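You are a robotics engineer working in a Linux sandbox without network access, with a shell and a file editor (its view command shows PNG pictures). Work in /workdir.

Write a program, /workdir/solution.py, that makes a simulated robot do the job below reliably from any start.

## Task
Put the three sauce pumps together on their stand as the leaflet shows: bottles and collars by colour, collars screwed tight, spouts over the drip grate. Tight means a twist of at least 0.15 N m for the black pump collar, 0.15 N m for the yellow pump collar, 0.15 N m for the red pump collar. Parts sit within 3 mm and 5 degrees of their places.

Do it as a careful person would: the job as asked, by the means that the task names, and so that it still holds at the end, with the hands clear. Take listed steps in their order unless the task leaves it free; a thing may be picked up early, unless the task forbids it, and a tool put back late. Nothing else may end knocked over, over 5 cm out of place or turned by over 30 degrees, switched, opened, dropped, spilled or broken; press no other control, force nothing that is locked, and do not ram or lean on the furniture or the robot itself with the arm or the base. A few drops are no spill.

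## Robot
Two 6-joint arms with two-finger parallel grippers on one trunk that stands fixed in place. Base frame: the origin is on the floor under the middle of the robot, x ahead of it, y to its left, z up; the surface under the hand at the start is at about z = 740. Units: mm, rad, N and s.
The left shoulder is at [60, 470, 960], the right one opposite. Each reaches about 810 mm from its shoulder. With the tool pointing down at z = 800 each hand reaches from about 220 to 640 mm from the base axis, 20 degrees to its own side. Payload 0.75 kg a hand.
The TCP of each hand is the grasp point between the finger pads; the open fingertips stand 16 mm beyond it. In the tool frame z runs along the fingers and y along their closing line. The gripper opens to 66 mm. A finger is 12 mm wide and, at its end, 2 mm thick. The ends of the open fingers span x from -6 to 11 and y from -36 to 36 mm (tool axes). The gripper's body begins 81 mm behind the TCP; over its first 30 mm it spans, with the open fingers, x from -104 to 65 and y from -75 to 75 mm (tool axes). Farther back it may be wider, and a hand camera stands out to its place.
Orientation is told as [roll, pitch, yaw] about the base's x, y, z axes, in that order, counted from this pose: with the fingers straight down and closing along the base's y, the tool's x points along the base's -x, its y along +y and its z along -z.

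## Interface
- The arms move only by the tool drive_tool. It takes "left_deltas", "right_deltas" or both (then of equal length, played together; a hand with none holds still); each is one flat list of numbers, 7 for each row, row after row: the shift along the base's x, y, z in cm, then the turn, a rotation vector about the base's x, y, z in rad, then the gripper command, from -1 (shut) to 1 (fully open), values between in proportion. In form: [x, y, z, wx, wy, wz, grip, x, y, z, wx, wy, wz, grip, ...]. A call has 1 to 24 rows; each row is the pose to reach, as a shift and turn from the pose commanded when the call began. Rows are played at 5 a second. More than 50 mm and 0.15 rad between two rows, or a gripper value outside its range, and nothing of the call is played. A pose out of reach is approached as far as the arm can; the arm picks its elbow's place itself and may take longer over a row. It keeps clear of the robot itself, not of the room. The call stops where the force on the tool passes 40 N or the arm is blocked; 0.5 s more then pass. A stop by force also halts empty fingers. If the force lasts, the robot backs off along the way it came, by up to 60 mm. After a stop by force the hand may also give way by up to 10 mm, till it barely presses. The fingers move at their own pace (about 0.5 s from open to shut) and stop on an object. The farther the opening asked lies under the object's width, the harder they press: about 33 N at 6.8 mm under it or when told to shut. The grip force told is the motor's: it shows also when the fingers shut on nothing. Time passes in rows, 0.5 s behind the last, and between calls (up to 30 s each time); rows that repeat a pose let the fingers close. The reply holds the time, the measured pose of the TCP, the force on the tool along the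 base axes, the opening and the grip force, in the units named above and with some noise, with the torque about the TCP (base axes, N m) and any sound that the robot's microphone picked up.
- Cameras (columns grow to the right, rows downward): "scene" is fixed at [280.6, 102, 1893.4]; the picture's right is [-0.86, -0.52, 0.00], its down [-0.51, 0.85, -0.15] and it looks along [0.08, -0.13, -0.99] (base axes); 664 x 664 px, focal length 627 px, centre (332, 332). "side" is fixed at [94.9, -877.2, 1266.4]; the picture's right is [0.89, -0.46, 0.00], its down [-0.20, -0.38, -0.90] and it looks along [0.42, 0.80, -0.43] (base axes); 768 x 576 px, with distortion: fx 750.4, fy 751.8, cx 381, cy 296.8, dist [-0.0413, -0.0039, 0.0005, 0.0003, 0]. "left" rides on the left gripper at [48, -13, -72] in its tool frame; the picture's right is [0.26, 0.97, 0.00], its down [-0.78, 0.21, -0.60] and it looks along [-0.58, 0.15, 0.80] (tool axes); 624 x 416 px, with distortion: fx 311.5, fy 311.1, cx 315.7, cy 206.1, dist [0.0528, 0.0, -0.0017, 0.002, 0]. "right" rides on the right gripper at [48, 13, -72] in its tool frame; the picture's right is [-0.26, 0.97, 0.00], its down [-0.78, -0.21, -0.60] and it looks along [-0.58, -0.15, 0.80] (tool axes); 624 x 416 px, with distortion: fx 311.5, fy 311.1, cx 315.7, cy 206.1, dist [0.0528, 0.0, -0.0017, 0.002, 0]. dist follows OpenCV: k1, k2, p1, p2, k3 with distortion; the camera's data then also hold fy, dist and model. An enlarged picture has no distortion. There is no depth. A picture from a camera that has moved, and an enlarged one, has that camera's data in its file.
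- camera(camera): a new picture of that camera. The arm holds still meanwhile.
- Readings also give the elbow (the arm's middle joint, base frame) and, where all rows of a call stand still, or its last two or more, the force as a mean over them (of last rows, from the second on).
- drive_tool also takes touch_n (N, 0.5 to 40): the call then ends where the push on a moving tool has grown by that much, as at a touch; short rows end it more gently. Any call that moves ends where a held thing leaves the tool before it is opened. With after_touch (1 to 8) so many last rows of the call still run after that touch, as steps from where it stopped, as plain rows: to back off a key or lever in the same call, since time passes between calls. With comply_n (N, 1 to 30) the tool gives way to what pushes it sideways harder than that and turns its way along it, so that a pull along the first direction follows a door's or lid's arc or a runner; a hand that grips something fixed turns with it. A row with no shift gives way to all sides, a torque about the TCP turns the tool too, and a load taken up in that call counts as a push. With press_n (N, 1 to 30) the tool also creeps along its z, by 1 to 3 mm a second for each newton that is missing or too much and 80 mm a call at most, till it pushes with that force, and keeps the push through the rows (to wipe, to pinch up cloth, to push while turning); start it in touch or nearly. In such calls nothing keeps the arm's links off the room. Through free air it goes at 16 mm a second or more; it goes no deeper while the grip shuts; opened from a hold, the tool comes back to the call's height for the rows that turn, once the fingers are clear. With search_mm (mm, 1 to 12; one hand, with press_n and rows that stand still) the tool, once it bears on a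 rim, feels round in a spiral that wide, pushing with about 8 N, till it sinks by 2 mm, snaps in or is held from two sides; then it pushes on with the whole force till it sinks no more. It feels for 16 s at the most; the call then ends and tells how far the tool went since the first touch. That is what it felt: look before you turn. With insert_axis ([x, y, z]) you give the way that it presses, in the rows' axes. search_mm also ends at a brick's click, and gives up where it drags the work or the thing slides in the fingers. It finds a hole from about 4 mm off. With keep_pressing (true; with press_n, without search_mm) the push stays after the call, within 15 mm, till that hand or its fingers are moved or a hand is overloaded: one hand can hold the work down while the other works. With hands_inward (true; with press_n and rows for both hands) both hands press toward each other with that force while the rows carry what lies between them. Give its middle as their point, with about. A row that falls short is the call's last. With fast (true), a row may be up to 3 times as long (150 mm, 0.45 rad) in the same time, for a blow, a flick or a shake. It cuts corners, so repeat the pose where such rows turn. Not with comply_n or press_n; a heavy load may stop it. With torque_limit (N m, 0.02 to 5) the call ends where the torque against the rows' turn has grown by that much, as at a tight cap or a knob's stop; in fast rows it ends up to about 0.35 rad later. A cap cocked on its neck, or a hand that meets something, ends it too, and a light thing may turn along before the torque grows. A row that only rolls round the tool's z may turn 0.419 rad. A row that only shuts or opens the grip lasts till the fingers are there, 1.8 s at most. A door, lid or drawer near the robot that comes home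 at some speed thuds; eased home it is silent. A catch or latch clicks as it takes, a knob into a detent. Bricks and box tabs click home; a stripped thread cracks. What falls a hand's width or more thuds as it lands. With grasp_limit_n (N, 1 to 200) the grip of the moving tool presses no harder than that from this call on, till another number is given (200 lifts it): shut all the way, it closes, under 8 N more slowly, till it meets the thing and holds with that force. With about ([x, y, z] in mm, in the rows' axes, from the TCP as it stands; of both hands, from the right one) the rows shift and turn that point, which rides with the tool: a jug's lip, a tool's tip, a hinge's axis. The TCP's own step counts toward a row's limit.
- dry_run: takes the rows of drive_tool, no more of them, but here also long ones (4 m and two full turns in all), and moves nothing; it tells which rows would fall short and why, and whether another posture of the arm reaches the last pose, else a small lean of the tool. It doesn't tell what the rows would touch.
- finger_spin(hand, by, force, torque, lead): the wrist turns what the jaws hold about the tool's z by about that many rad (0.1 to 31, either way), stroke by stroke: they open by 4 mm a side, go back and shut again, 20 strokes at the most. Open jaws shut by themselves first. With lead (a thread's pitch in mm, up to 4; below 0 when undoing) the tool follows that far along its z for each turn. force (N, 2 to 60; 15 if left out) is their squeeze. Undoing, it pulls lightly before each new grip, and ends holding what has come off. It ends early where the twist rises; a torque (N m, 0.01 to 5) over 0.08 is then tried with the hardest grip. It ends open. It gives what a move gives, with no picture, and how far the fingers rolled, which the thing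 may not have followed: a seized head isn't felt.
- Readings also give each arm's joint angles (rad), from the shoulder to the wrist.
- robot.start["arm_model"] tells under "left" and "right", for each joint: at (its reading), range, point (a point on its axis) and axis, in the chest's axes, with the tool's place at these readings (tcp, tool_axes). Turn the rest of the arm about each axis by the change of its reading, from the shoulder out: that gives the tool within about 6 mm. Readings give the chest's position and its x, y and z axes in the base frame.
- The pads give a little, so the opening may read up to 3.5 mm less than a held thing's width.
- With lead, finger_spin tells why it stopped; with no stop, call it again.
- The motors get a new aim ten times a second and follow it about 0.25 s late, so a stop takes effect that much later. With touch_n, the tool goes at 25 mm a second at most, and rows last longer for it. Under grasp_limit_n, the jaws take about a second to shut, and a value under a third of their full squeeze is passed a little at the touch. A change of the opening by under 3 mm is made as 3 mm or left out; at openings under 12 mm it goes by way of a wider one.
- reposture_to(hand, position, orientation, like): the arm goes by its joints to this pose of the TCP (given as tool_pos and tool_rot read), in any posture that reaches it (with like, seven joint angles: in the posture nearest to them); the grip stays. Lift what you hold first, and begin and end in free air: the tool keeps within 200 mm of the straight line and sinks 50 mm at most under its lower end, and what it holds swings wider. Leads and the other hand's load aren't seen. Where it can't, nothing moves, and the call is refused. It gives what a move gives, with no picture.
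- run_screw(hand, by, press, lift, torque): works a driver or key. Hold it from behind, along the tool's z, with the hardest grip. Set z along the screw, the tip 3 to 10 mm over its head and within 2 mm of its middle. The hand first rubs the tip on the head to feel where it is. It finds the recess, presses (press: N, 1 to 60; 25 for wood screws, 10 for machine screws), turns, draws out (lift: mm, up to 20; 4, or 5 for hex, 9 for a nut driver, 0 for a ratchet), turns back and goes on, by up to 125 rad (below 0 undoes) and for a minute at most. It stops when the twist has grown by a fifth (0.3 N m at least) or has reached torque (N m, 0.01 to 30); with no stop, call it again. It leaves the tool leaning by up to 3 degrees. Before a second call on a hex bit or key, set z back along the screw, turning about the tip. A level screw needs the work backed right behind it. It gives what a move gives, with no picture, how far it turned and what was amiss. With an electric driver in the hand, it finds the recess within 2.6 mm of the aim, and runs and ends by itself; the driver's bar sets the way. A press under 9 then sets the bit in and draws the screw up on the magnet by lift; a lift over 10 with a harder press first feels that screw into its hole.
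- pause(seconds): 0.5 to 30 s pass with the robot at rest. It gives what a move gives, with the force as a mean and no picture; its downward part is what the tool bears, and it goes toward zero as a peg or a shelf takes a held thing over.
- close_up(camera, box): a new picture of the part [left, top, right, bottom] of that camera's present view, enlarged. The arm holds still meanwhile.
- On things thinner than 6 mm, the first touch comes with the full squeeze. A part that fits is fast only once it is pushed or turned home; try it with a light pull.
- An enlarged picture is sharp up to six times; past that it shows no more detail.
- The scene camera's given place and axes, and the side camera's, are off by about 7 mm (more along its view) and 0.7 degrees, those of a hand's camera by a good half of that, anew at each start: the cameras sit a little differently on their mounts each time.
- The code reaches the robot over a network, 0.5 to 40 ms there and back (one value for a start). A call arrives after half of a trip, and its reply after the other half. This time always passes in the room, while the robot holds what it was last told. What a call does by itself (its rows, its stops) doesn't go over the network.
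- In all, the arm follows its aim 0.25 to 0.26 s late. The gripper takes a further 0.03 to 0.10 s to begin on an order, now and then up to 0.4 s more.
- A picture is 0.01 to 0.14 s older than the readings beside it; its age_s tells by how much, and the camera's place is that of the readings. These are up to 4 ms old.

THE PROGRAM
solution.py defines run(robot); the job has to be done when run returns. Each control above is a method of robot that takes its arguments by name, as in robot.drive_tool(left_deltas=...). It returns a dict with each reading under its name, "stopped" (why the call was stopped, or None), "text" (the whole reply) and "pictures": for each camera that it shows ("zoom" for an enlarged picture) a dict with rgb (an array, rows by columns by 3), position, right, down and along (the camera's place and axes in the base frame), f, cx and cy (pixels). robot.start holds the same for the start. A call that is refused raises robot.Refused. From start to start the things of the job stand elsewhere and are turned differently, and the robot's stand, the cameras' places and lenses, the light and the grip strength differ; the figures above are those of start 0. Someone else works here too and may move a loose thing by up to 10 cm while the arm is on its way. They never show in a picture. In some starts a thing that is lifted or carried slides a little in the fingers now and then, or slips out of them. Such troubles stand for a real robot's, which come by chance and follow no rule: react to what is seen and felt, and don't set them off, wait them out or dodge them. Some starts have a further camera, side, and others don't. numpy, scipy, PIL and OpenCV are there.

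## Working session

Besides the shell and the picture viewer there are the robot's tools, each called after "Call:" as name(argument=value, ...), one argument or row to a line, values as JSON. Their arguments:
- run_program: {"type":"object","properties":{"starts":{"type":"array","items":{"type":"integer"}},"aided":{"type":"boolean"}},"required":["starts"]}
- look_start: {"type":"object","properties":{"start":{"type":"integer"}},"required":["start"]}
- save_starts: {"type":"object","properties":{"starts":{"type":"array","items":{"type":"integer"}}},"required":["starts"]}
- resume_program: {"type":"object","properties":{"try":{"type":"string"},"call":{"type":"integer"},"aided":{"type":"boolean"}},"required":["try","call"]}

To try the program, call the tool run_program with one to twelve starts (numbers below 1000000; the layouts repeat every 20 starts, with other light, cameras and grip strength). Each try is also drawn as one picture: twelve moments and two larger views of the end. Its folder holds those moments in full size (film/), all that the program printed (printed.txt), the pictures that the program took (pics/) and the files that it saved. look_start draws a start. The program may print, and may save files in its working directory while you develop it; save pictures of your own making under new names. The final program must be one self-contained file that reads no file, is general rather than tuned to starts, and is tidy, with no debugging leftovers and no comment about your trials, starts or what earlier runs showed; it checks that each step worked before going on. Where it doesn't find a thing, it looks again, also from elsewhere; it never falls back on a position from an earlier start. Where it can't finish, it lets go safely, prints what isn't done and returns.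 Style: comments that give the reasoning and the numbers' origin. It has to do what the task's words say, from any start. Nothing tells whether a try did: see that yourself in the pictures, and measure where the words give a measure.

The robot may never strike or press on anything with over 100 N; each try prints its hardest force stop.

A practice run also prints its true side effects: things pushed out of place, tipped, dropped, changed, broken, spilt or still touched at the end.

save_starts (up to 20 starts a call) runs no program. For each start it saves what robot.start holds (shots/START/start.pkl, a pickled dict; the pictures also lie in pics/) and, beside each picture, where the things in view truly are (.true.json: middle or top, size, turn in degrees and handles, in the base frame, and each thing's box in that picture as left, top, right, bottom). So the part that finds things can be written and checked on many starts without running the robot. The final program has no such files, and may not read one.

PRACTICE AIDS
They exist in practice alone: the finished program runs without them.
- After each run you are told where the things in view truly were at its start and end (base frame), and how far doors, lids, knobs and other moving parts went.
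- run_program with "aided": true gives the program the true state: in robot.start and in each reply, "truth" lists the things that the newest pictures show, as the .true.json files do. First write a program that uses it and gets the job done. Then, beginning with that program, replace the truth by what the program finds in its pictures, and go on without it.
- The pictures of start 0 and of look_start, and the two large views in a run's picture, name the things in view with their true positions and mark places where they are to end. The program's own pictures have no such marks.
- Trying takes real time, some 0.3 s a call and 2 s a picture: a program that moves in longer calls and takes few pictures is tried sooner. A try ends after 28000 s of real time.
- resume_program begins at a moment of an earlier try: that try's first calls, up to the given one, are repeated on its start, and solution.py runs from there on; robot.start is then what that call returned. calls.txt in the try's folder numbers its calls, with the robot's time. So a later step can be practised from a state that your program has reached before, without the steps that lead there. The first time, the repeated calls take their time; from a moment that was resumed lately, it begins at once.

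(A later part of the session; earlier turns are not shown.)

```bash
cd /workdir && cat src/b_shapes.py src/b_things.py
```

```text
# ---------------------------------------------------------------------------
# Shapes: unions of convex solids, with the rims of holes drawn on as marks.
# One description serves for fitting to pictures and for keeping clear.
# ---------------------------------------------------------------------------

def ring(z, radius, half=(0, 0), at=(0, 0)):
    """A circle at the height z; with half sizes, a rectangle with corners of that radius."""
    turn = np.linspace(0, np.pi / 2, 5 if any(half) else 9)
    quarter = np.column_stack([np.cos(turn), np.sin(turn)]) * radius + np.maximum(np.subtract(half, radius), 0)
    flat = np.vstack([quarter, quarter[::-1] * [-1, 1], -quarter, quarter[::-1] * [1, -1]]) + at
    return np.column_stack([flat, np.full(len(flat), float(z))])


def lathe(*profile):
    """The points of a round solid, from pairs of height and radius."""
    return np.vstack([ring(z, radius) for z, radius in profile])


def slab(low, high, half, corner, at=(0, 0)):
    return np.vstack([ring(z, corner, half, at) for z in (low, high)])


def block(xs, ys, zs):
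    return np.array(list(itertools.product(xs, ys, zs)), float)


def rod(a, b, radius):
    along = np.subtract(b, a)
    return apply(pose(a, frame(along, X)), lathe((0, radius), (norm(along), radius)))


class Shape:
    def __init__(self, solids, marks=(), coil=None):
        """coil is the centre line and the radius of a wire, drawn in place of the solids."""
        self.hulls = [ConvexHull(points) for points in solids]
        self.corners = np.vstack([hull.points[hull.vertices] for hull in self.hulls])
        self.middle = (self.corners.min(0) + self.corners.max(0)) / 2
        self.radius = norm(self.corners - self.middle, axis=1).max()
        planes = [np.unique(np.round(hull.equations, 5), axis=0) for hull in self.hulls]
        self.planes, self.firsts = np.vstack(planes), np.cumsum([0] + [len(p) for p in planes[:-1]])
        # An edge is its two ends and the normals of its two faces. Marks get opposite normals,
        # which makes them count from every side.
        edges = [[a, b, Z, -Z] for loop in marks for a, b in zip(loop, np.roll(loop, -1, 0))]
        self.wire = coil[1] if coil else 0.0
        if coil:
            edges += [[a, b, Z, -Z] for a, b in zip(coil[0], coil[0][1:])]
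        for hull in [] if coil else self.hulls:
            normals = hull.equations[:, :3]
            for (i, k), j in np.ndenumerate(hull.neighbors):
                if i < j and normals[i] @ normals[j] < 0.9999:
                    edges.append([*hull.points[np.delete(hull.simplices[i], k)], normals[i], normals[j]])
        self.edges = np.array(edges)
        self.sharp = (self.edges[:, 2] * self.edges[:, 3]).sum(1) < np.cos(rad(50))

    def skin(self):
        """Points on the surface, about 3 mm apart (farther on large things)."""
        step = max(3.0, self.radius / 25)
        triangles = np.vstack([hull.points[hull.simplices] for hull in self.hulls])
        area = norm(np.cross(triangles[:, 1] - triangles[:, 0], triangles[:, 2] - triangles[:, 0]), axis=1) / 2
        chance = np.random.default_rng(0)
        count = int(6 * area.sum() / step**2)
        points = np.einsum("nk,nkd->nd", chance.dirichlet([1, 1, 1], count),
                           triangles[chance.choice(len(area), count, p=area / area.sum())])
        rims = self.edges[self.sharp]
        points = np.vstack([self.corners, *np.linspace(rims[:, 0], rims[:, 1], 60), points])
        return points[np.unique(np.floor(points / step), axis=0, return_index=True)[1]]

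    def distance(self, points):
        """How far these points lie outside (negative: inside); too small off the corners."""
        heights = points @ self.planes[:, :3].T + self.planes[:, 3]
        return np.maximum.reduceat(heights, self.firsts, axis=-1).min(-1)

    def hides(self, eye, points, grown=-0.3):
        """Whether the solids, grown by so much, stand between the eye and each point."""
        rate = (points - eye) @ self.planes[:, :3].T
        at = (grown - self.planes[:, :3] @ eye - self.planes[:, 3]) / np.where(rate == 0, 1e-9, rate)
        enter = np.maximum.reduceat(np.where(rate < 0, at, 0), self.firsts, axis=1)
        leave = np.minimum.reduceat(np.where(rate < 0, 1, at), self.firsts, axis=1)
        return (enter < np.minimum(leave, 1)).any(1)

    def outline(self, eye, count):
        """Points and directions of the edges that show from there, evenly spread as seen."""
        a, b, first, second = self.edges.transpose(1, 0, 2)
        sight = unit(eye - a)
        facing = (first * sight).sum(1) > 0, (second * sight).sum(1) > 0
        shows = (facing[0] != facing[1]) | (self.sharp & facing[0])
        ends = np.cumsum(norm(np.cross(b - a, sight), axis=1) * shows)
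        at = (np.arange(count) + 0.5) * ends[-1] / count
        which = np.searchsorted(ends, at)
        starts = np.r_[0, ends][which]
        along = (b - a)[which]
        points = a[which] + along * ((at - starts) / (ends[which] - starts))[:, None]
        if self.wire:
            return points + self.wire * unit(np.cross(along, sight[which])) * (-1) ** np.arange(count)[:, None], unit(along)
        seen = ~self.hides(eye, points)
        return points[seen], unit(along[seen])


@functools.lru_cache(maxsize=None)
def gripper(opening):
    """The hand in its tool frame, as measured in pictures of it: two fingers that taper to
    their tips, the slide's housing, the camera, the block opposite it, and the wrist."""
    def finger(side):
        inner = opening / 2
        return np.vstack([block((-5, 9), side * np.array([inner, inner + 2.5]), [16]),
                          block((-24, 31), side * np.array([inner + 7, inner + 31]), [-62])])

    return Shape([finger(1), finger(-1), block((-35, 37), (-76, 76), (-112, -62)), block((36, 68), (-28, 28), (-110, -74)),
                  block((-112, -35), (-33, 33), (-140, -82)), block((-45, 45), (-40, 40), (-235, -112))])


# ---------------------------------------------------------------------------
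# The things of the job, with the sizes measured in enlarged pictures of them.
# Each has its origin under its middle, and z up as it stands when fitted.
# ---------------------------------------------------------------------------

class Kind:
    def __init__(self, name, shape, symmetry, rests, odd_rests=()):
        """symmetry is how often it looks the same in a turn about z (0: it is round). A rest
        is the direction of the thing that points up; odd rests are tried last."""
        self.name, self.shape, self.symmetry, self.rests, self.odd_rests = name, shape, symmetry, rests, odd_rests


def leaning(*degrees):
    return [ry(rad(d)) @ Z for d in degrees]


POCKETS = {"black": (-85, 28.5), "yellow": (0, 28.5), "red": (85, 28.5)}  # as on the leaflet and the labels
PLATE, BLOCK_TOP, GUTTER_Y = 4.0, 34.0, -43.5

STAND = Kind("stand", Shape(
    [block((-130, 130), (-67, 67), (0, PLATE)), slab(PLATE, BLOCK_TOP, (128, 37), 5, (0, 28.5))],
    [ring(BLOCK_TOP, 5, (28, 28), at) for at in POCKETS.values()] + [ring(8, 0.1, (113, 19), (0, GUTTER_Y))]), 1, [Z])

GUTTER = Kind("gutter", Shape([np.vstack([ring(0, 2, (109.2, 16.2)), slab(1.8, 17, (111, 18), 3)])],
                              [ring(17, 1.5, (109, 16))]), 2, [Z], [Y])

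GRATE = Kind("grate", Shape([slab(0, 3, (107, 14), 3), slab(3, 21, (12, 4), 1.2)],
                            [ring(3, 6, at=(28 * k, 0)) for k in (-3, -2, -1, 1, 2, 3)]), 2, [Z], [(0, 0.87, -0.5)])

BOTTLE = Kind("bottle", Shape(
    [np.vstack([ring(0, 6.5, (25, 25)), slab(2.5, 81.5, (27.5, 27.5), 8), ring(84.5, 8, (22, 22))]),
     lathe((82, 14.5), (102, 14.5))], [ring(102, 10.75)]), 4, [Z, X])

BARREL = Kind("barrel", Shape([lathe((0, 4), (50, 4)), lathe((50, 4), (56, 10), (90, 10)), lathe((90, 13.5), (93, 13.5))],
                              [ring(93, 6.65)]), 0, leaning(0, 55, 86, 120), leaning(25, 150, 180))

_turns = np.linspace(0, 7 * 2 * np.pi, 170)
SPRING = Kind("spring", Shape([lathe((0, 6), (22, 6))], coil=(
    np.column_stack([5.4 * np.cos(_turns), 5.4 * np.sin(_turns), np.linspace(0.6, 21.4, len(_turns))]), 0.6)), 0, [Z, X])

COLLAR = Kind("collar", Shape([lathe((0, 18.6), (17, 18.6)), lathe((17, 9.7), (24, 9.7))],
                              [ring(24, 6.5), ring(0, 15)]), 0, [Z], [X, -Z])

HEAD = Kind("head", Shape(  # the spout points along -y, as it does on the stand
    [lathe((0, 5), (1, 6), (45, 6)), lathe((45, 11.8), (46.2, 13), (58.8, 13), (60, 11.8)),
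     rod((0, -10, 52), (0, -62, 52), 3.5), rod((0, -62, 52), (0, -70, 44), 3.5)]), 1,
    [Z, (1, 0.15, 0.15), (-1, 0.15, 0.15)],
    [d for d in itertools.product((-1, 0, 1), repeat=3) if d[1] or d[0] * d[2]])

BOARD = Kind("board", Shape([slab(0, 8, (160, 140), 15)]), 2, [Z])

_rails = ((90, 15, 38, 4.3), (20, 15, 30, 6.4), (-109, 12.5, 12, 6.6))  # x, half width, top, holes' radius
RACK = Kind("rack", Shape(
    [slab(0, 8, (160, 140), 15)] + [block((x - w, x + w), (-118, 118), (8, top)) for x, w, top, _ in _rails],
    [ring(top, r, at=(x, y)) for x, _, top, r in _rails for y in (-85, 0, 85)]), 1, [Z])
```

```bash
cd /workdir && cat src/c_vision.py
```

```text
# ---------------------------------------------------------------------------
# Pictures, and fitting shapes to their edges
# ---------------------------------------------------------------------------

BINS = 8  # edges are told apart by their direction, in steps of 22.5 degrees


class Picture:
    """A picture without distortion, and the pose of its camera (x right, y down, z along)."""

    def __init__(self, rgb, focal, centre, T, blockers=()):
        self.rgb, self.focal, self.centre, self.T = rgb, focal, np.asarray(centre, float), T
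        self.size = np.array(rgb.shape[1::-1])
        self.blockers = list(blockers)  # shapes and poses of the grippers when it was taken

    @classmethod
    def of(cls, shot, T, blockers=()):
        # The robot counts from the corner of the first pixel, the arrays from its middle.
        return cls(np.ascontiguousarray(shot["rgb"], np.uint8), shot["f"], [shot["cx"] - 0.5, shot["cy"] - 0.5], T, blockers)

    @property
    def eye(self):
        return self.T[:3, 3]

    def pixels(self, points):
        p = (np.asarray(points) - self.eye) @ self.T[:3, :3]
        return p[..., :2] / np.maximum(p[..., 2:], 1e-3) * self.focal + self.centre

    def rays(self, pixels):
        d = (np.asarray(pixels, float) - self.centre) / self.focal
        return np.concatenate([d, np.ones_like(d[..., :1])], -1) @ self.T[:3, :3].T

    def on_plane(self, pixels, point, normal=Z):
        d = self.rays(pixels)
        return self.eye + d * ((point - self.eye) @ normal / (d @ normal))[..., None]

    def scale(self, point):
        """Pixels per mm at that point."""
        return self.focal / max((point - self.eye) @ self.T[:3, 2], 1.0)

    def inside(self, pixels, border=0):
        return np.all((pixels >= border) & (pixels <= self.size - 1 - border), -1)

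    def box(self, point=None, half=None):
        """The box for an enlargement about a point. Past six times it would show nothing more."""
        if point is None:
            return [0, 0, *self.size.tolist()]
        reach = np.clip(half * self.scale(point) / self.size[1], 1 / 12, 1 / 2) * self.size
        middle = np.clip(self.pixels(point) + 0.5, reach, self.size - reach)
        return np.r_[middle - reach, middle + reach].tolist()

    def around(self, point, half):
        """The part that shows half (mm) to all sides of a point."""
        middle, reach = self.pixels(point), half * self.scale(point)
        low = np.clip(middle - reach, 0, self.size - 16).astype(int)
        high = np.clip(middle + reach, low + 16, self.size).astype(int)
        return Picture(self.rgb[low[1]:high[1], low[0]:high[0]], self.focal, self.centre - low, self.T, self.blockers)

    def soft(self):
        return cv2.GaussianBlur(self.rgb.astype(np.float32), (0, 0), 1.0)

    def edges(self):
        """Strength (in units of the grain) and direction of the steepest change of colour.
        The logarithm makes edges in shadow count as much as those in the light, and taking
        off the surroundings' mean leaves out soft shadows and the wood's figure."""
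        level = np.log(self.soft + 25)
        gx, gy = cv2.Sobel(level, -1, 1, 0, scale=1 / 8), cv2.Sobel(level, -1, 0, 1, scale=1 / 8)
        xx, yy, xy = (cv2.transform(a * b, np.full((1, 3), 1 / 3)) for a, b in ((gx, gx), (gy, gy), (gx, gy)))
        strength = np.sqrt((xx + yy) / 2 + np.hypot((xx - yy) / 2, xy))
        grain = 1.4 * np.percentile(strength[::3, ::3], 25) + 0.001
        strength = np.maximum(strength - 0.7 * cv2.GaussianBlur(strength, (0, 0), 2.5), 0) / grain
        return strength, np.arctan2(2 * xy, xx - yy) / 2

    def nearest(self):
        """For each direction, how many quarter pixels it is to the next such edge."""
        strength, turn = self.edges
        parts = [np.int16(np.minimum(strength, 200) * 100 * f(turn)) for f in (np.cos, np.sin)]
        thin = cv2.Canny(*parts, 130, 260, L2gradient=True) > 0
        lower = np.floor(turn * (BINS / np.pi)).astype(np.int8) % BINS
        return np.array([cv2.convertScaleAbs(cv2.distanceTransform(
            np.uint8(~(thin & ((lower == k) | (lower == (k - 1) % BINS)))), cv2.DIST_L2, 3), alpha=4) for k in range(BINS)])

    def outline(self, shape, T, others=(), count=240):
        """The shape's visible edge points (base frame) and the edges' normals in the picture.
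        What other things hide is left out, with a margin for their own uncertainty."""
        points, along = shape.outline(apply(inverse(T), self.eye), count)
        points, along = apply(T, points), along @ T[:3, :3].T
        seen = self.inside(self.pixels(points), 3)
        for other, place in [*self.blockers, *others]:
            back = inverse(place)
            eye, own = apply(back, self.eye), apply(back, points[seen])
            if (norm(np.cross(unit(own - eye), other.middle - eye), axis=1) < other.radius).any():
                seen[seen] = ~other.hides(eye, own + 2 * unit(eye - own), 0.5)
        points, along = points[seen], along[seen]
        return points, unit(self.pixels(points + 0.1 * along) - self.pixels(points))[:, ::-1] * [1, -1]

    def offsets(self, pixels, normals, reach):
        """How far along each normal the most telling edge within reach lies, and how clear it is."""
        steps = np.arange(-np.ceil(reach) - 2, np.ceil(reach) + 3)
        at = (pixels[:, None] + normals[:, None] * steps[:, None]).astype(np.float32)
        sideways = (normals[:, None, ::-1] * [1.5, -1.5]).astype(np.float32)
        colours = sum(cv2.remap(self.soft, at + k * sideways, None, cv2.INTER_LINEAR, borderMode=cv2.BORDER_REPLICATE)
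                      for k in (-1, 0, 1))
        change = norm(colours[:, 2:] - colours[:, :-2], axis=-1)
        strength, turn = (cv2.remap(layer, at[:, 2:-2], None, cv2.INTER_NEAREST) for layer in self.edges)
        agree = np.abs(np.cos(turn) * normals[:, :1] + np.sin(turn) * normals[:, 1:]) > 0.88
        tops = (change[:, 1:-1] >= change[:, 2:]) & (change[:, 1:-1] > change[:, :-2]) & agree & (strength > 0.7)
        clear = tops * strength / (strength + 1.5)
        exact = steps[2:-2] + peak(change[:, :-2], change[:, 1:-1], change[:, 2:])
        best = np.arange(len(pixels)), (clear * np.exp(-2 * np.minimum((exact / reach) ** 2, 20))).argmax(1)
        return np.where(clear[best] > 0, exact[best], 0), clear[best]


def peak(before, at, after):
    """Where a parabola through three neighbouring values has its top."""
    return 0.5 * (before - after) / np.minimum(before - 2 * at + after, -1e-9)


def told_pose(shot):
    """The camera's pose as the robot tells it."""
    u, _, vt = np.linalg.svd(np.column_stack([shot["right"], shot["down"], shot["along"]]))
    return pose(shot["position"], u @ vt)


def freedom(shift, turn, axes=np.eye(3)):
    """The spread of a pose: so many mm along, and so many rad about, each of these axes."""
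    spread = np.zeros((6, 6))
    spread[:3, :3], spread[3:, 3:] = axes * shift, axes * turn
    return spread


def stepped(shape, T, step):
    """T shifted, and turned about the shape's middle."""
    middle, R = apply(T, shape.middle), rotation(step[3:])
    return pose(middle + step[:3] + R @ (T[:3, 3] - middle), R @ T[:3, :3])


def direction_bins(normals):
    return np.round(np.arctan2(normals[:, 1], normals[:, 0]) * (BINS / np.pi)).astype(int) % BINS


def search(shape, T, pictures, spread, others=()):
    """A swarm of poses about T closes in on the one whose outline lies best on the edges,
    while the distance at which an edge still counts shrinks."""
    chance = np.random.default_rng(1)
    middle = apply(T, shape.middle)
    width = max(norm(spread[:3], axis=1).max(), 0.6 * shape.radius * norm(spread[3:], axis=1).max())
    swarm, lead = chance.normal(size=(700, 6)), np.zeros(6)
    swarm[0] = 0
    for generation, slack in enumerate(np.geomspace(max(width / 3, 0.8), 0.5, 9)):
        if generation % 3 == 0:
            best = stepped(shape, T, spread @ lead)
            views = [(picture, *picture.outline(shape, best, others, 110)) for picture in pictures]
            unturn = T @ inverse(best)
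        steps = swarm @ spread.T
        turns = Rotation.from_rotvec(steps[:, 3:]).as_matrix()
        total, counted = 0, 1e-9
        for picture, points, normals in views:
            moved = (apply(unturn, points) - middle) @ turns.transpose(0, 2, 1) + (middle + steps[:, None, :3])
            at = np.clip(picture.pixels(moved) + 0.5, 0, picture.size - 1).astype(int)
            worth = np.exp(-0.5 * (np.arange(256) / 4 / min(np.hypot(slack * picture.scale(middle), 0.8), 25)) ** 2)
            total = total + worth[picture.nearest[direction_bins(normals), at[..., 1], at[..., 0]]].sum(1)
            counted += len(points)
        leaders = swarm[np.argsort(0.004 * (swarm**2).sum(1) - total / counted)[:30]]
        lead = leaders[0]
        a, b, c = leaders[np.int_(30 * chance.random((3, 260)) ** 1.5)]
        swarm = np.vstack([leaders, a + 0.6 * (b - c) * chance.random((260, 1))
                           + chance.normal(size=(260, 6)) * chance.random((260, 1)) * 2 * slack / width])
    return stepped(shape, T, spread @ lead)


def polish(shape, T, pictures, spread, others=(), reaches=(1.5, 1.0, 0.7, 0.5, 0.4), doubt=0.0):
    """Least squares on the edges' exact places. Each picture may be off sideways by about doubt
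    (mm), and is moved to agree. Gives the pose, and the share of the outline in each picture
    that has an edge on it."""
    origin, x = T, np.zeros(6 + 2 * len(pictures))
    for reach in reaches:
        middle = apply(T, shape.middle)
        normal, right, shares = np.eye(len(x)), -x, []
        for k, picture in enumerate(pictures):
            points, normals = picture.outline(shape, T, others, 400)
            if len(points) < 12:
                shares.append(0.0)
                continue
            scale = picture.scale(middle)
            pixels, window = picture.pixels(points), np.hypot(reach * scale, 1.5)
            offsets, clear = picture.offsets(pixels, normals, window)
            slope = np.column_stack([((picture.pixels(points + 0.01 * d) - pixels) * normals).sum(1) for d in np.eye(3)]) * 100
            J = np.zeros((len(points), len(x)))
            J[:, :6] = np.hstack([slope, np.cross(points - middle, slope)]) @ spread
            J[:, 6 + 2 * k:8 + 2 * k] = -doubt * slope @ picture.T[:3, :2]
            close = 1 / (1 + (2 * offsets / window) ** 2) ** 2
            # Neighbouring points err together: a picture counts as 30 independent ones,
            # each good to a third of a pixel and a tenth of a millimetre.
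            weight = clear * close * (30 / 400) / (0.33**2 + (0.1 * scale) ** 2)
            normal, right = normal + J.T @ (J * weight[:, None]), right + J.T @ (weight * offsets)
            shares.append(np.mean((clear > 0) * (np.abs(offsets) < 0.75 * window)))
        step = np.linalg.solve(normal, right)
        x = x + step
        T = stepped(shape, origin, spread @ x[:6])
        for picture, off in zip(pictures, step[6:].reshape(-1, 2)):
            picture.T = shifted(picture.T, picture.T[:3, :2] @ off * doubt)
    return T, shares


def fit(shape, T, pictures, spread, others=(), doubt=0.0):
    reach = shape.radius + 2.5 * norm(spread[:3], axis=1).max() + 8
    pictures = [picture.around(apply(T, shape.middle), reach) for picture in pictures]
    return polish(shape, search(shape, T, pictures, spread, others), pictures, spread, others, doubt=doubt)


def from_above(pictures, low, high, scale):
    """What pictures from one eye show of a rectangle of the table, as one picture looking
    straight down, in which a flat thing has the same size everywhere."""
    eye, size = pictures[0].eye, np.int_(np.subtract(high, low)[::-1] * scale)
    view = Picture(np.zeros((size[1], size[0], 3), np.uint8), scale * (eye[2] - TABLE), scale * (high - eye[:2])[::-1],
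                   pose(eye, frame(-Z, -Y)), pictures[0].blockers)
    for picture in pictures:
        corners = np.float32([[0, 0], [1, 0], [1, 1], [0, 1]]) * picture.size * 0.2 + picture.size * 0.4
        H = cv2.getPerspectiveTransform(np.float32(corners), np.float32(view.pixels(eye + picture.rays(corners))))
        shrink = picture.scale(np.r_[np.add(low, high) / 2, TABLE]) / scale
        source = cv2.GaussianBlur(picture.rgb, (0, 0), 0.4 * shrink) if shrink > 1.5 else picture.rgb
        covered = cv2.warpPerspective(np.ones(source.shape[:2], np.uint8), H, size, flags=cv2.INTER_NEAREST) > 0
        view.rgb[covered] = cv2.warpPerspective(source, H, size, flags=cv2.INTER_CUBIC, borderMode=cv2.BORDER_REPLICATE)[covered]
    return view


def resting(kind, rests, at):
    """The kind's poses on the table at a place: in each rest, turned in steps that move its ends by 4 mm."""
    for up in rests:
        R = frame(up, Y if abs(unit(up)[1]) < 0.9 else X).T
        height = -((kind.shape.corners - kind.shape.middle) @ R[2]).min()
        period = 2 * np.pi / (kind.symmetry or 1e9) if abs(R[2, 2]) > 0.999 else 2 * np.pi
        for yaw in np.linspace(0, period, 1 + int(period * kind.shape.radius / 4), endpoint=False):
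            yield pose(np.r_[at, TABLE + (0 if kind.shape.radius > 140 else 5) + height] - rz(yaw) @ R @ kind.shape.middle, rz(yaw) @ R)


def spot(view, kind, rests, at, half, count=4):
    """The likeliest poses of a kind within half (mm) of a place in a view from above: its
    outline is slid over the edges in steps of 2 mm, in each of its resting poses."""
    centre = np.r_[at, TABLE]
    scale = view.scale(centre)
    cells, spare = int(half / 2), int(kind.shape.radius * 0.65) + 6
    grid = np.arange(-cells - spare, cells + spare + 1) * 2.0
    part = view.around(centre, grid[-1])
    u, v = np.int_(part.pixels(centre)[:, None] + grid * scale + 0.5)
    worth = np.uint8(250 * np.exp(-0.5 * (np.arange(256) / 4 / scale / 1.6) ** 2))
    maps = worth[part.nearest[:, np.clip(v, 0, part.size[1] - 1)[:, None], np.clip(u, 0, part.size[0] - 1)]]
    # In a tangle of edges anything fits, so part of what fits by chance is taken off.
    maps = np.array([np.int16(m) - 0.6 * cv2.GaussianBlur(m, (0, 0), 3.5) for m in maps], np.int16)
    windows = np.lib.stride_tricks.sliding_window_view(maps, (2 * cells + 1,) * 2, (1, 2))
    best, which, poses = np.full(windows.shape[-2:], -1.0), np.zeros(windows.shape[-2:], int), []
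    for T in resting(kind, rests, at):
        points, along = kind.shape.outline(apply(inverse(T), view.eye), 64 if kind.shape.radius < 100 else 110)
        pixels = view.pixels(apply(T, points))
        normals = (view.pixels(apply(T, points + 0.1 * along)) - pixels)[:, ::-1] * [1, -1]
        du, dv = np.clip(np.round((pixels - view.pixels(centre)) / scale / 2).astype(int) + spare, 0, 2 * spare).T
        score = windows[direction_bins(normals), dv, du].sum(0, dtype=np.int16) / (250 * len(points))
        which[score > best], best = len(poses), np.maximum(best, score)
        poses.append(T)
    rows, columns = np.nonzero(best == cv2.dilate(best, np.ones((7, 7))))
    found = []
    for k in np.argsort(-best[rows, columns])[:count]:
        T = poses[which[rows[k], columns[k]]]
        middle = apply(T, kind.shape.middle)
        moved = view.on_plane(view.pixels(middle) + 2 * scale * (np.array([columns[k], rows[k]]) - cells), middle)
        found.append((best[rows[k], columns[k]], shifted(T, moved - middle)))
    return found
```

```bash
cd /workdir && cat src/d_arm.py src/e_calibration.py
```

```text
# ---------------------------------------------------------------------------
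# Moving an arm
# ---------------------------------------------------------------------------

OPEN = 66.0


class Arm:
    """One arm. Poses given to it and told by it are true ones: the calibration supplies the
    offsets between the motors' readings and the links, and the place of the hand's camera."""

    def __init__(self, robot, hand):
        self.robot, self.hand = robot, hand
        self.offsets = np.zeros(6)
        self.read(robot.start)
        self.lag = np.zeros(6)  # command minus reading, joint by joint
        self.opening = OPEN     # the opening asked for
        self.lens = Picture.of(robot.start["pictures"][hand], told_pose(robot.start["pictures"][hand]))
        self.told_mount = inverse(forward(hand, self.motors)) @ self.lens.T
        self.mount = self.told_mount

    def read(self, reply):
        """The tool's place is told more finely than the joints, so the two are merged."""
        hand = self.hand
        q = np.array(reply[hand + "_joint angles"], float)[[0, 1, 3, 4, 5, 6]] * MIRROR[hand]
        told = pose(reply[hand + "_tool_pos"], Rotation.from_euler("xyz", reply[hand + "_tool_rot"]).as_matrix() @ DOWN)
        self.motors = self.motors_for(told, q)
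        self.width = reply[hand + "_width"]
        self.reply = reply

    def motors_for(self, told, q):
        weight = np.r_[[10.0] * 3, [1000.0] * 3]  # one over the steps of 0.1 mm and 1 mrad
        A = np.vstack([jacobian(self.hand, q) * weight[:, None], 300 * np.eye(6)])
        b = np.r_[gap(forward(self.hand, q), told) * weight, np.zeros(6)]
        return q + np.linalg.lstsq(A, b, rcond=None)[0]

    @property
    def q(self):
        return self.motors + self.offsets

    @property
    def tool(self):
        return forward(self.hand, self.q)

    def play(self, q):
        """By how much the command leads a joint that moves backward and forward. Measured with
        single-joint steps: lifting against gravity, the shoulder and the elbow trail by an
        amount that grows with the reach; sinking, and in the other joints, it is a few mrad."""
        T = forward(self.hand, q)
        reach = norm((T[:3, 3] - 100 * T[:3, 2] - SHOULDER[self.hand])[:2])
        back = np.array([3, 0.092 * reach, max(7, 0.055 * reach - 14), 5, 4, 4]) / -1000
        ahead = np.array([3, -1, 1, 5, 4, 4]) / 1000
        return back, ahead

    def commands(self, path):
        """The motor commands that take the links through these joint vectors."""
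        lag, before, out = self.lag, self.q, []
        for q in path:
            back, ahead = self.play(q)
            step = q - before
            # A step of under 1.5 mrad does not call for all of the play to be taken up.
            share = np.clip(np.abs(step) / 0.0015, 0, 1) ** 2
            lag = lag + share * (np.where(step > 0, ahead, back) - lag)
            out.append(q - self.offsets + lag)
            before = q
        return out

    def rows(self, commands, openings):
        start = forward(self.hand, self.motors + self.lag)
        flat = []
        for q, opening in zip(commands, openings):
            step = gap(start, forward(self.hand, q))
            flat += [*(step[:3] / 10), *step[3:], np.clip(2 * opening / OPEN - 1, -1, 1)]
        return [float(v) for v in flat]

    def played(self, reply, last_command):
        """Book a call. Where it ended early, the command rests about where the arm does."""
        self.read(reply)
        back, ahead = self.play(self.q)
        if reply["stopped"] or "out of reach" in reply["text"]:
            self.lag = np.zeros(6)
        else:
            self.lag = np.clip(last_command - self.motors, 1.5 * back - 0.02, ahead + 0.02)

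    def drive(self, commands, opening=None, **options):
        """Play motor commands in calls of up to 24 rows; False if a call was stopped."""
        self.opening = self.opening if opening is None else opening
        for first in range(0, len(commands), 24):
            part = commands[first:first + 24]
            rows = self.rows(part, [self.opening] * len(part))
            reply = self.robot.drive_tool(**{self.hand + "_deltas": rows}, **options)
            self.played(reply, part[-1])
            if reply["stopped"]:
                return False
        return True

    def spaced(self, corners, pace=1.0):
        """Joint vectors along these corners, spaced for rows: at most 38 mm and 0.11 rad, which
        leaves room under the limits (50 mm, 0.15 rad) for the play to be taken up, and with
        shorter steps at both ends so that the soft arm does not swing."""
        corners = [self.q, *corners]
        dense = [corners[0]]
        for a, b in zip(corners, corners[1:]):
            dense += list(np.linspace(a, b, 2 + int(np.abs(b - a).max() / 0.1))[1:])
        tools = [forward(self.hand, q) for q in dense]
        length = [0.0]
        for i in range(1, len(dense)):
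            step = gap(tools[i - 1], tools[i])
            length.append(length[-1] + 1e-9 + max(norm(step[:3]) / 38, norm(step[3:]) / 0.11,
                                                  np.abs(dense[i] - dense[i - 1]).max() / 0.22) / pace)
        total = length[-1]
        if total < 0.4:
            return [dense[-1]]
        middle = np.linspace(0, total, 1 + int(np.ceil(total)))
        at = np.r_[middle[1] * 0.35, middle[1:-1], total - middle[1] * 0.35, total]
        return list(np.column_stack([np.interp(at, length, column) for column in np.transpose(dense)]))

    def follow(self, corners, pace=1.0, opening=None, **options):
        return self.drive(self.within_limits(self.commands(self.spaced(corners, pace))), opening, **options)

    def within_limits(self, commands):
        """Split any row that taking up the play has made too long."""
        out, before = [], self.motors + self.lag
        for q in commands:
            step = gap(forward(self.hand, before), forward(self.hand, q))
            count = 1 + int(max(norm(step[:3]) / 47, norm(step[3:]) / 0.14))
            out += list(np.linspace(before, q, count + 1)[1:])
            before = q
        return out

    def line(self, T, start=None):
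        """Joint vectors along the straight way to T; None where the arm cannot follow it."""
        q = self.q if start is None else start
        origin = forward(self.hand, q)
        step = gap(origin, T)
        count = 1 + int(max(norm(step[:3]) / 15, norm(step[3:]) / 0.1))
        path = []
        for i in range(1, count + 1):
            before, q = q, posture_near(self.hand, nudged(origin, step * i / count), q)
            if not workable(q, 0.0) or np.abs(q - before).max() > 0.6:
                return None
            path.append(q)
        return path

    def straight(self, T, pace=1.0, opening=None, **options):
        path = self.line(T)
        if path is None:
            raise Trouble(f"the {self.hand} arm cannot go straight to {np.round(T[:3, 3])}")
        return self.follow(path, pace, opening, **options)

    def settle(self, T, within=0.6, tries=5, point=np.zeros(3)):
        """Correct the pose until this point of the tool is within so many mm of its place (three
        times that in height). Small corrections are lost in the joints' play, so each one backs
        off by the play and comes in from the same side; what is left then is the same each
        time, and is taken off the next command."""
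        goal = posture_near(self.hand, T, self.q)
        if goal is None:
            return False
        back, ahead = self.play(goal)
        for attempt in range(tries + 1):
            miss = gap(self.tool, T)
            if norm((apply(T, point) - apply(self.tool, point)) / [1, 1, 3]) < within and norm(miss[3:]) < 0.02:
                return True
            if attempt == tries:
                return False
            if attempt == 0:
                aim = forward(self.hand, goal - self.offsets + ahead)
            else:
                aim = nudged(aim, miss * ([0.8] * 3 + [0.4] * 3))
            command = posture_near(self.hand, aim, goal - self.offsets)
            if command is None:
                return False
            self.drive(self.within_limits([command + 1.2 * (back - ahead) * share for share in (1, 1, 0.6, 0.3, 0.1, 0)]))

    def reposture(self, q):
        """Go by the joints, which may take the wrist through its straight position."""
        motors = q - self.offsets
        T = forward(self.hand, motors)
        reply = self.robot.reposture_to(
            hand=self.hand, position=T[:3, 3].tolist(), like=np.insert(motors * MIRROR[self.hand], 2, 0).tolist(),
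            orientation=Rotation.from_matrix(T[:3, :3] @ DOWN).as_euler("xyz").tolist())
        self.played(reply, motors)
        return not reply["stopped"]

    def grip(self, opening, **options):
        return self.drive([self.motors + self.lag], opening, **options)

    def picture(self, centre=None, half=None):
        """The hand camera's whole view, or an enlargement that shows half (mm) about a point."""
        self.lens.T = self.tool @ self.mount
        shot = self.robot.close_up(camera=self.hand, box=self.lens.box(centre, half))["pictures"]["zoom"]
        # The arm creeps a little between calls; the picture's own pose tells where it was.
        motors = self.motors_for(told_pose(shot) @ inverse(self.told_mount), self.motors)
        self.lag, self.motors = self.lag + self.motors - motors, motors
        picture = Picture.of(shot, self.tool @ self.mount, [(gripper(round(self.width)), self.tool)])
        picture.motors, picture.tool, picture.hand, picture.width = motors, self.tool, self.hand, self.width
        return picture


def follow_together(moves):
    """Both arms go through their joint vectors at once; moves maps each arm to its corners."""
    plans = {arm: arm.within_limits(arm.commands(arm.spaced(corners))) for arm, corners in moves.items()}
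    count = max(map(len, plans.values())) + 1
    plans = {arm: plan + plan[-1:] * (count - len(plan)) for arm, plan in plans.items()}
    for first in range(0, count, 24):
        parts = {arm: plan[first:first + 24] for arm, plan in plans.items()}
        rows = {arm.hand + "_deltas": arm.rows(part, [arm.opening] * len(part)) for arm, part in parts.items()}
        reply = next(iter(moves)).robot.drive_tool(**rows)
        for arm, part in parts.items():
            arm.played(reply, part[-1])
        if reply["stopped"]:
            raise Trouble("an arm was stopped in free air: " + str(reply["stopped"]))


def parked(hand):
    """Folded and turned outward, where the arm hides nothing on the table from the scene camera."""
    return np.array([1.3 * SIDE[hand], -0.4, 1.95, 0.0, 1.59, 0.0])


# ---------------------------------------------------------------------------
# Calibration. The hands lie degrees off their readings, but constant offsets of
# the joints and of the cameras' mounts explain that to a third of a pixel. They
# are found by looking at the leaflet's print from several postures.
# ---------------------------------------------------------------------------

class SceneCamera:
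    def __init__(self, robot):
        self.robot = robot
        self.whole = Picture.of(robot.start["pictures"]["scene"], told_pose(robot.start["pictures"]["scene"]))

    def enlarged(self, box):
        return Picture.of(self.robot.close_up(camera="scene", box=box)["pictures"]["zoom"], self.whole.T)

    def picture(self, centre=None, half=None):
        """The whole view, or an enlargement that shows half (mm) to all sides of a point."""
        return self.enlarged(self.whole.box(centre, half))


def grey(rgb):
    return cv2.normalize(cv2.cvtColor(rgb, cv2.COLOR_RGB2GRAY), None, 0, 255, cv2.NORM_MINMAX)


def find_leaflet(picture):
    """The middle of the densest cluster of corners behind the parts: that is the print."""
    corners = cv2.goodFeaturesToTrack(grey(picture.rgb), 1500, 0.02, 3).reshape(-1, 2)
    points = picture.on_plane(corners, Z * (TABLE + 100))
    points = points[(points[:, 0] > 600) & (np.abs(points[:, 1]) < 600)]
    if len(points) < 50:
        raise Trouble("the leaflet is not in the scene camera's picture")
    middle = points[np.argmax([(norm(points - p, axis=1) < 130).sum() for p in points])]
    for _ in range(5):
        middle = points[norm(points - middle, axis=1) < 200].mean(0)
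    return middle


class Calibration:
    # Unknowns: the leaflet's plane (lean, heading, x), the scene camera's error, then for each
    # arm its joints' offsets and its camera's error. Their spreads are the robot's stated ones.
    SPREAD = np.r_[0.2, 0.3, 60, [7] * 3, [0.01] * 3,
                   np.tile(np.r_[0.02, 0.008, 0.008, 0.04, 0.04, 0.04, [3] * 3, [0.006] * 3], 2)]

    def __init__(self, scene, arms):
        self.scene, self.arms = scene, arms
        self.told = scene.whole.T
        self.middle = find_leaflet(scene.picture())
        self.print = scene.picture(self.middle, 250)
        self.grey = grey(self.print.rgb)
        self.sift = cv2.SIFT_create(1500, contrastThreshold=0.02)
        self.keys = self.sift.detectAndCompute(self.grey, None)
        self.views = []
        self.x = np.zeros(len(self.SPREAD))

    def plane(self, x):
        lean, turn = 1.1 + x[0], x[1]  # the leaflet leans back at about 63 degrees
        return self.middle + X * x[2], rz(turn) @ ry(-lean) @ Z

    def on_leaflet(self, pixels, x):
        self.print.T = nudged(self.told, x[3:9])
        return self.print.on_plane(pixels, *self.plane(x))

    def of_arm(self, hand, x):
        own = x[9:21] if hand == "left" else x[21:33]
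        return own[:6], nudged(self.arms[hand].told_mount, own[6:])

    def predicted(self, picture, pixels, x):
        offsets, mount = self.of_arm(picture.hand, x)
        picture.T = forward(picture.hand, picture.motors + offsets) @ mount
        return picture.pixels(self.on_leaflet(pixels, x))

    def match(self, picture):
        """Corners of the print and where this picture shows them; None if too few are found."""
        square = self.print.pixels(self.middle) + 100 * np.float32([[-1, -1], [1, -1], [1, 1], [-1, 1]])
        H = cv2.getPerspectiveTransform(np.float32(square), np.float32(self.predicted(picture, square, self.x)))
        view = grey(picture.rgb)

        def warped():
            return cv2.warpPerspective(view, H, self.grey.shape[::-1], flags=cv2.WARP_INVERSE_MAP | cv2.INTER_CUBIC)

        keys, descriptors = self.sift.detectAndCompute(warped(), None)
        if len(keys) < 20:
            return None
        pairs = [a for a, b in cv2.BFMatcher().knnMatch(descriptors, self.keys[1], 2) if a.distance < 0.85 * b.distance]
        here = np.array([self.keys[0][m.trainIdx].pt for m in pairs]).reshape(-1, 2)
        there = np.array([keys[m.queryIdx].pt for m in pairs]).reshape(-1, 2)
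        if len(here) < 14:
            return None
        correction, good = cv2.findHomography(here, there, cv2.USAC_MAGSAC, 3.0, maxIters=20000)
        if correction is None or good.sum() < 12:
            return None
        H = H @ correction
        # Key points are coarse; patches of the print, correlated, are good to a tenth of a pixel.
        soft = cv2.GaussianBlur(self.grey, (0, 0), 1.2)
        corners = cv2.goodFeaturesToTrack(soft, 400, 0.05, 8).reshape(-1, 2).astype(int)
        corners = corners[self.print.inside(corners, 20)]
        for _ in range(2):
            flat, found = warped(), []
            for u, v in corners:
                s = cv2.matchTemplate(flat[v - 18:v + 19, u - 18:u + 19], soft[v - 12:v + 13, u - 12:u + 13],
                                      cv2.TM_CCOEFF_NORMED)
                j, i = np.unravel_index(s.argmax(), s.shape)
                if s[j, i] > 0.8 and 0 < i < 12 and 0 < j < 12:
                    found.append([u, v, u + i - 6 + peak(*s[j, i - 1:i + 2]), v + j - 6 + peak(*s[j - 1:j + 2, i])])
            if len(found) < 50:
                return None
            here, there = np.array(found)[:, :2], cv2.perspectiveTransform(np.array(found)[None, :, 2:], H)[0]
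            H, good = cv2.findHomography(here, there, cv2.RANSAC, 0.7)
            if H is None or good.sum() < 45:
                return None
        keep = np.flatnonzero(good)
        keep = keep[np.linspace(0, len(keep) - 1, 40).astype(int)]
        return picture, here[keep], there[keep]

    def misses(self, x):
        return [self.predicted(picture, here, x) - there for picture, here, there in self.views]

    def solve(self):
        def residuals(y):
            # A view's corners share most of their error, so each counts as good to one pixel only.
            return np.concatenate([m.ravel() for m in self.misses(y * self.SPREAD)] + [y])

        self.x = least_squares(residuals, self.x / self.SPREAD, max_nfev=12).x * self.SPREAD
        self.scene.whole.T = nudged(self.told, self.x[3:9])
        for hand, arm in self.arms.items():
            arm.offsets, arm.mount = self.of_arm(hand, self.x)

    def posture(self, arm, place, roll):
        """The arm's camera at this place relative to the leaflet, with the print in the upper
        half of its picture, which the fingers leave free."""
        middle = self.plane(self.x)[0]
        eye = np.array([middle[0] - place[0], SIDE[arm.hand] * place[1], place[2]])
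        camera = frame(middle - eye, np.cross(Z, middle - eye)) @ rz(SIDE[arm.hand] * roll) @ rx(-0.3)
        options = postures(arm.hand, pose(eye, camera) @ inverse(arm.mount))
        return options[0] if options and workable(options[0]) else None

    def run(self):
        # Back from the leaflet, out to the arm's side, height, and roll. These bend each joint
        # differently, and keep the fingers 60 mm over the bottles and the hands apart.
        stations = [(430, 380, 1090, 0.0), (300, 430, 1060, -0.7), (230, 300, 1120, 0.5), (330, 190, 1030, -0.5),
                    (440, 170, 1100, 0.6), (470, 260, 1030, -0.2), (350, 300, 1180, 0.8), (300, 220, 1100, 0.0),
                    (400, 320, 1040, 0.4), (360, 260, 1130, -0.4)]
        for *place, roll in stations:
            moves = {arm: [q] for arm in self.arms.values() if (q := self.posture(arm, place, roll)) is not None}
            if not moves:
                continue
            follow_together(moves)
            matches = [self.match(arm.picture()) for arm in moves]
            self.views += [m for m in matches if m]
            counts = [sum(view[0].hand == hand for view in self.views) for hand in self.arms]
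            if any(matches) and (max(counts) <= 2 or min(counts) >= 6):
                self.solve()
            if min(counts) >= 6:
                break
        if min(sum(view[0].hand == hand for view in self.views) for hand in self.arms) < 4:
            raise Trouble("the hands' cameras did not see the leaflet often enough")
        self.solve()
```

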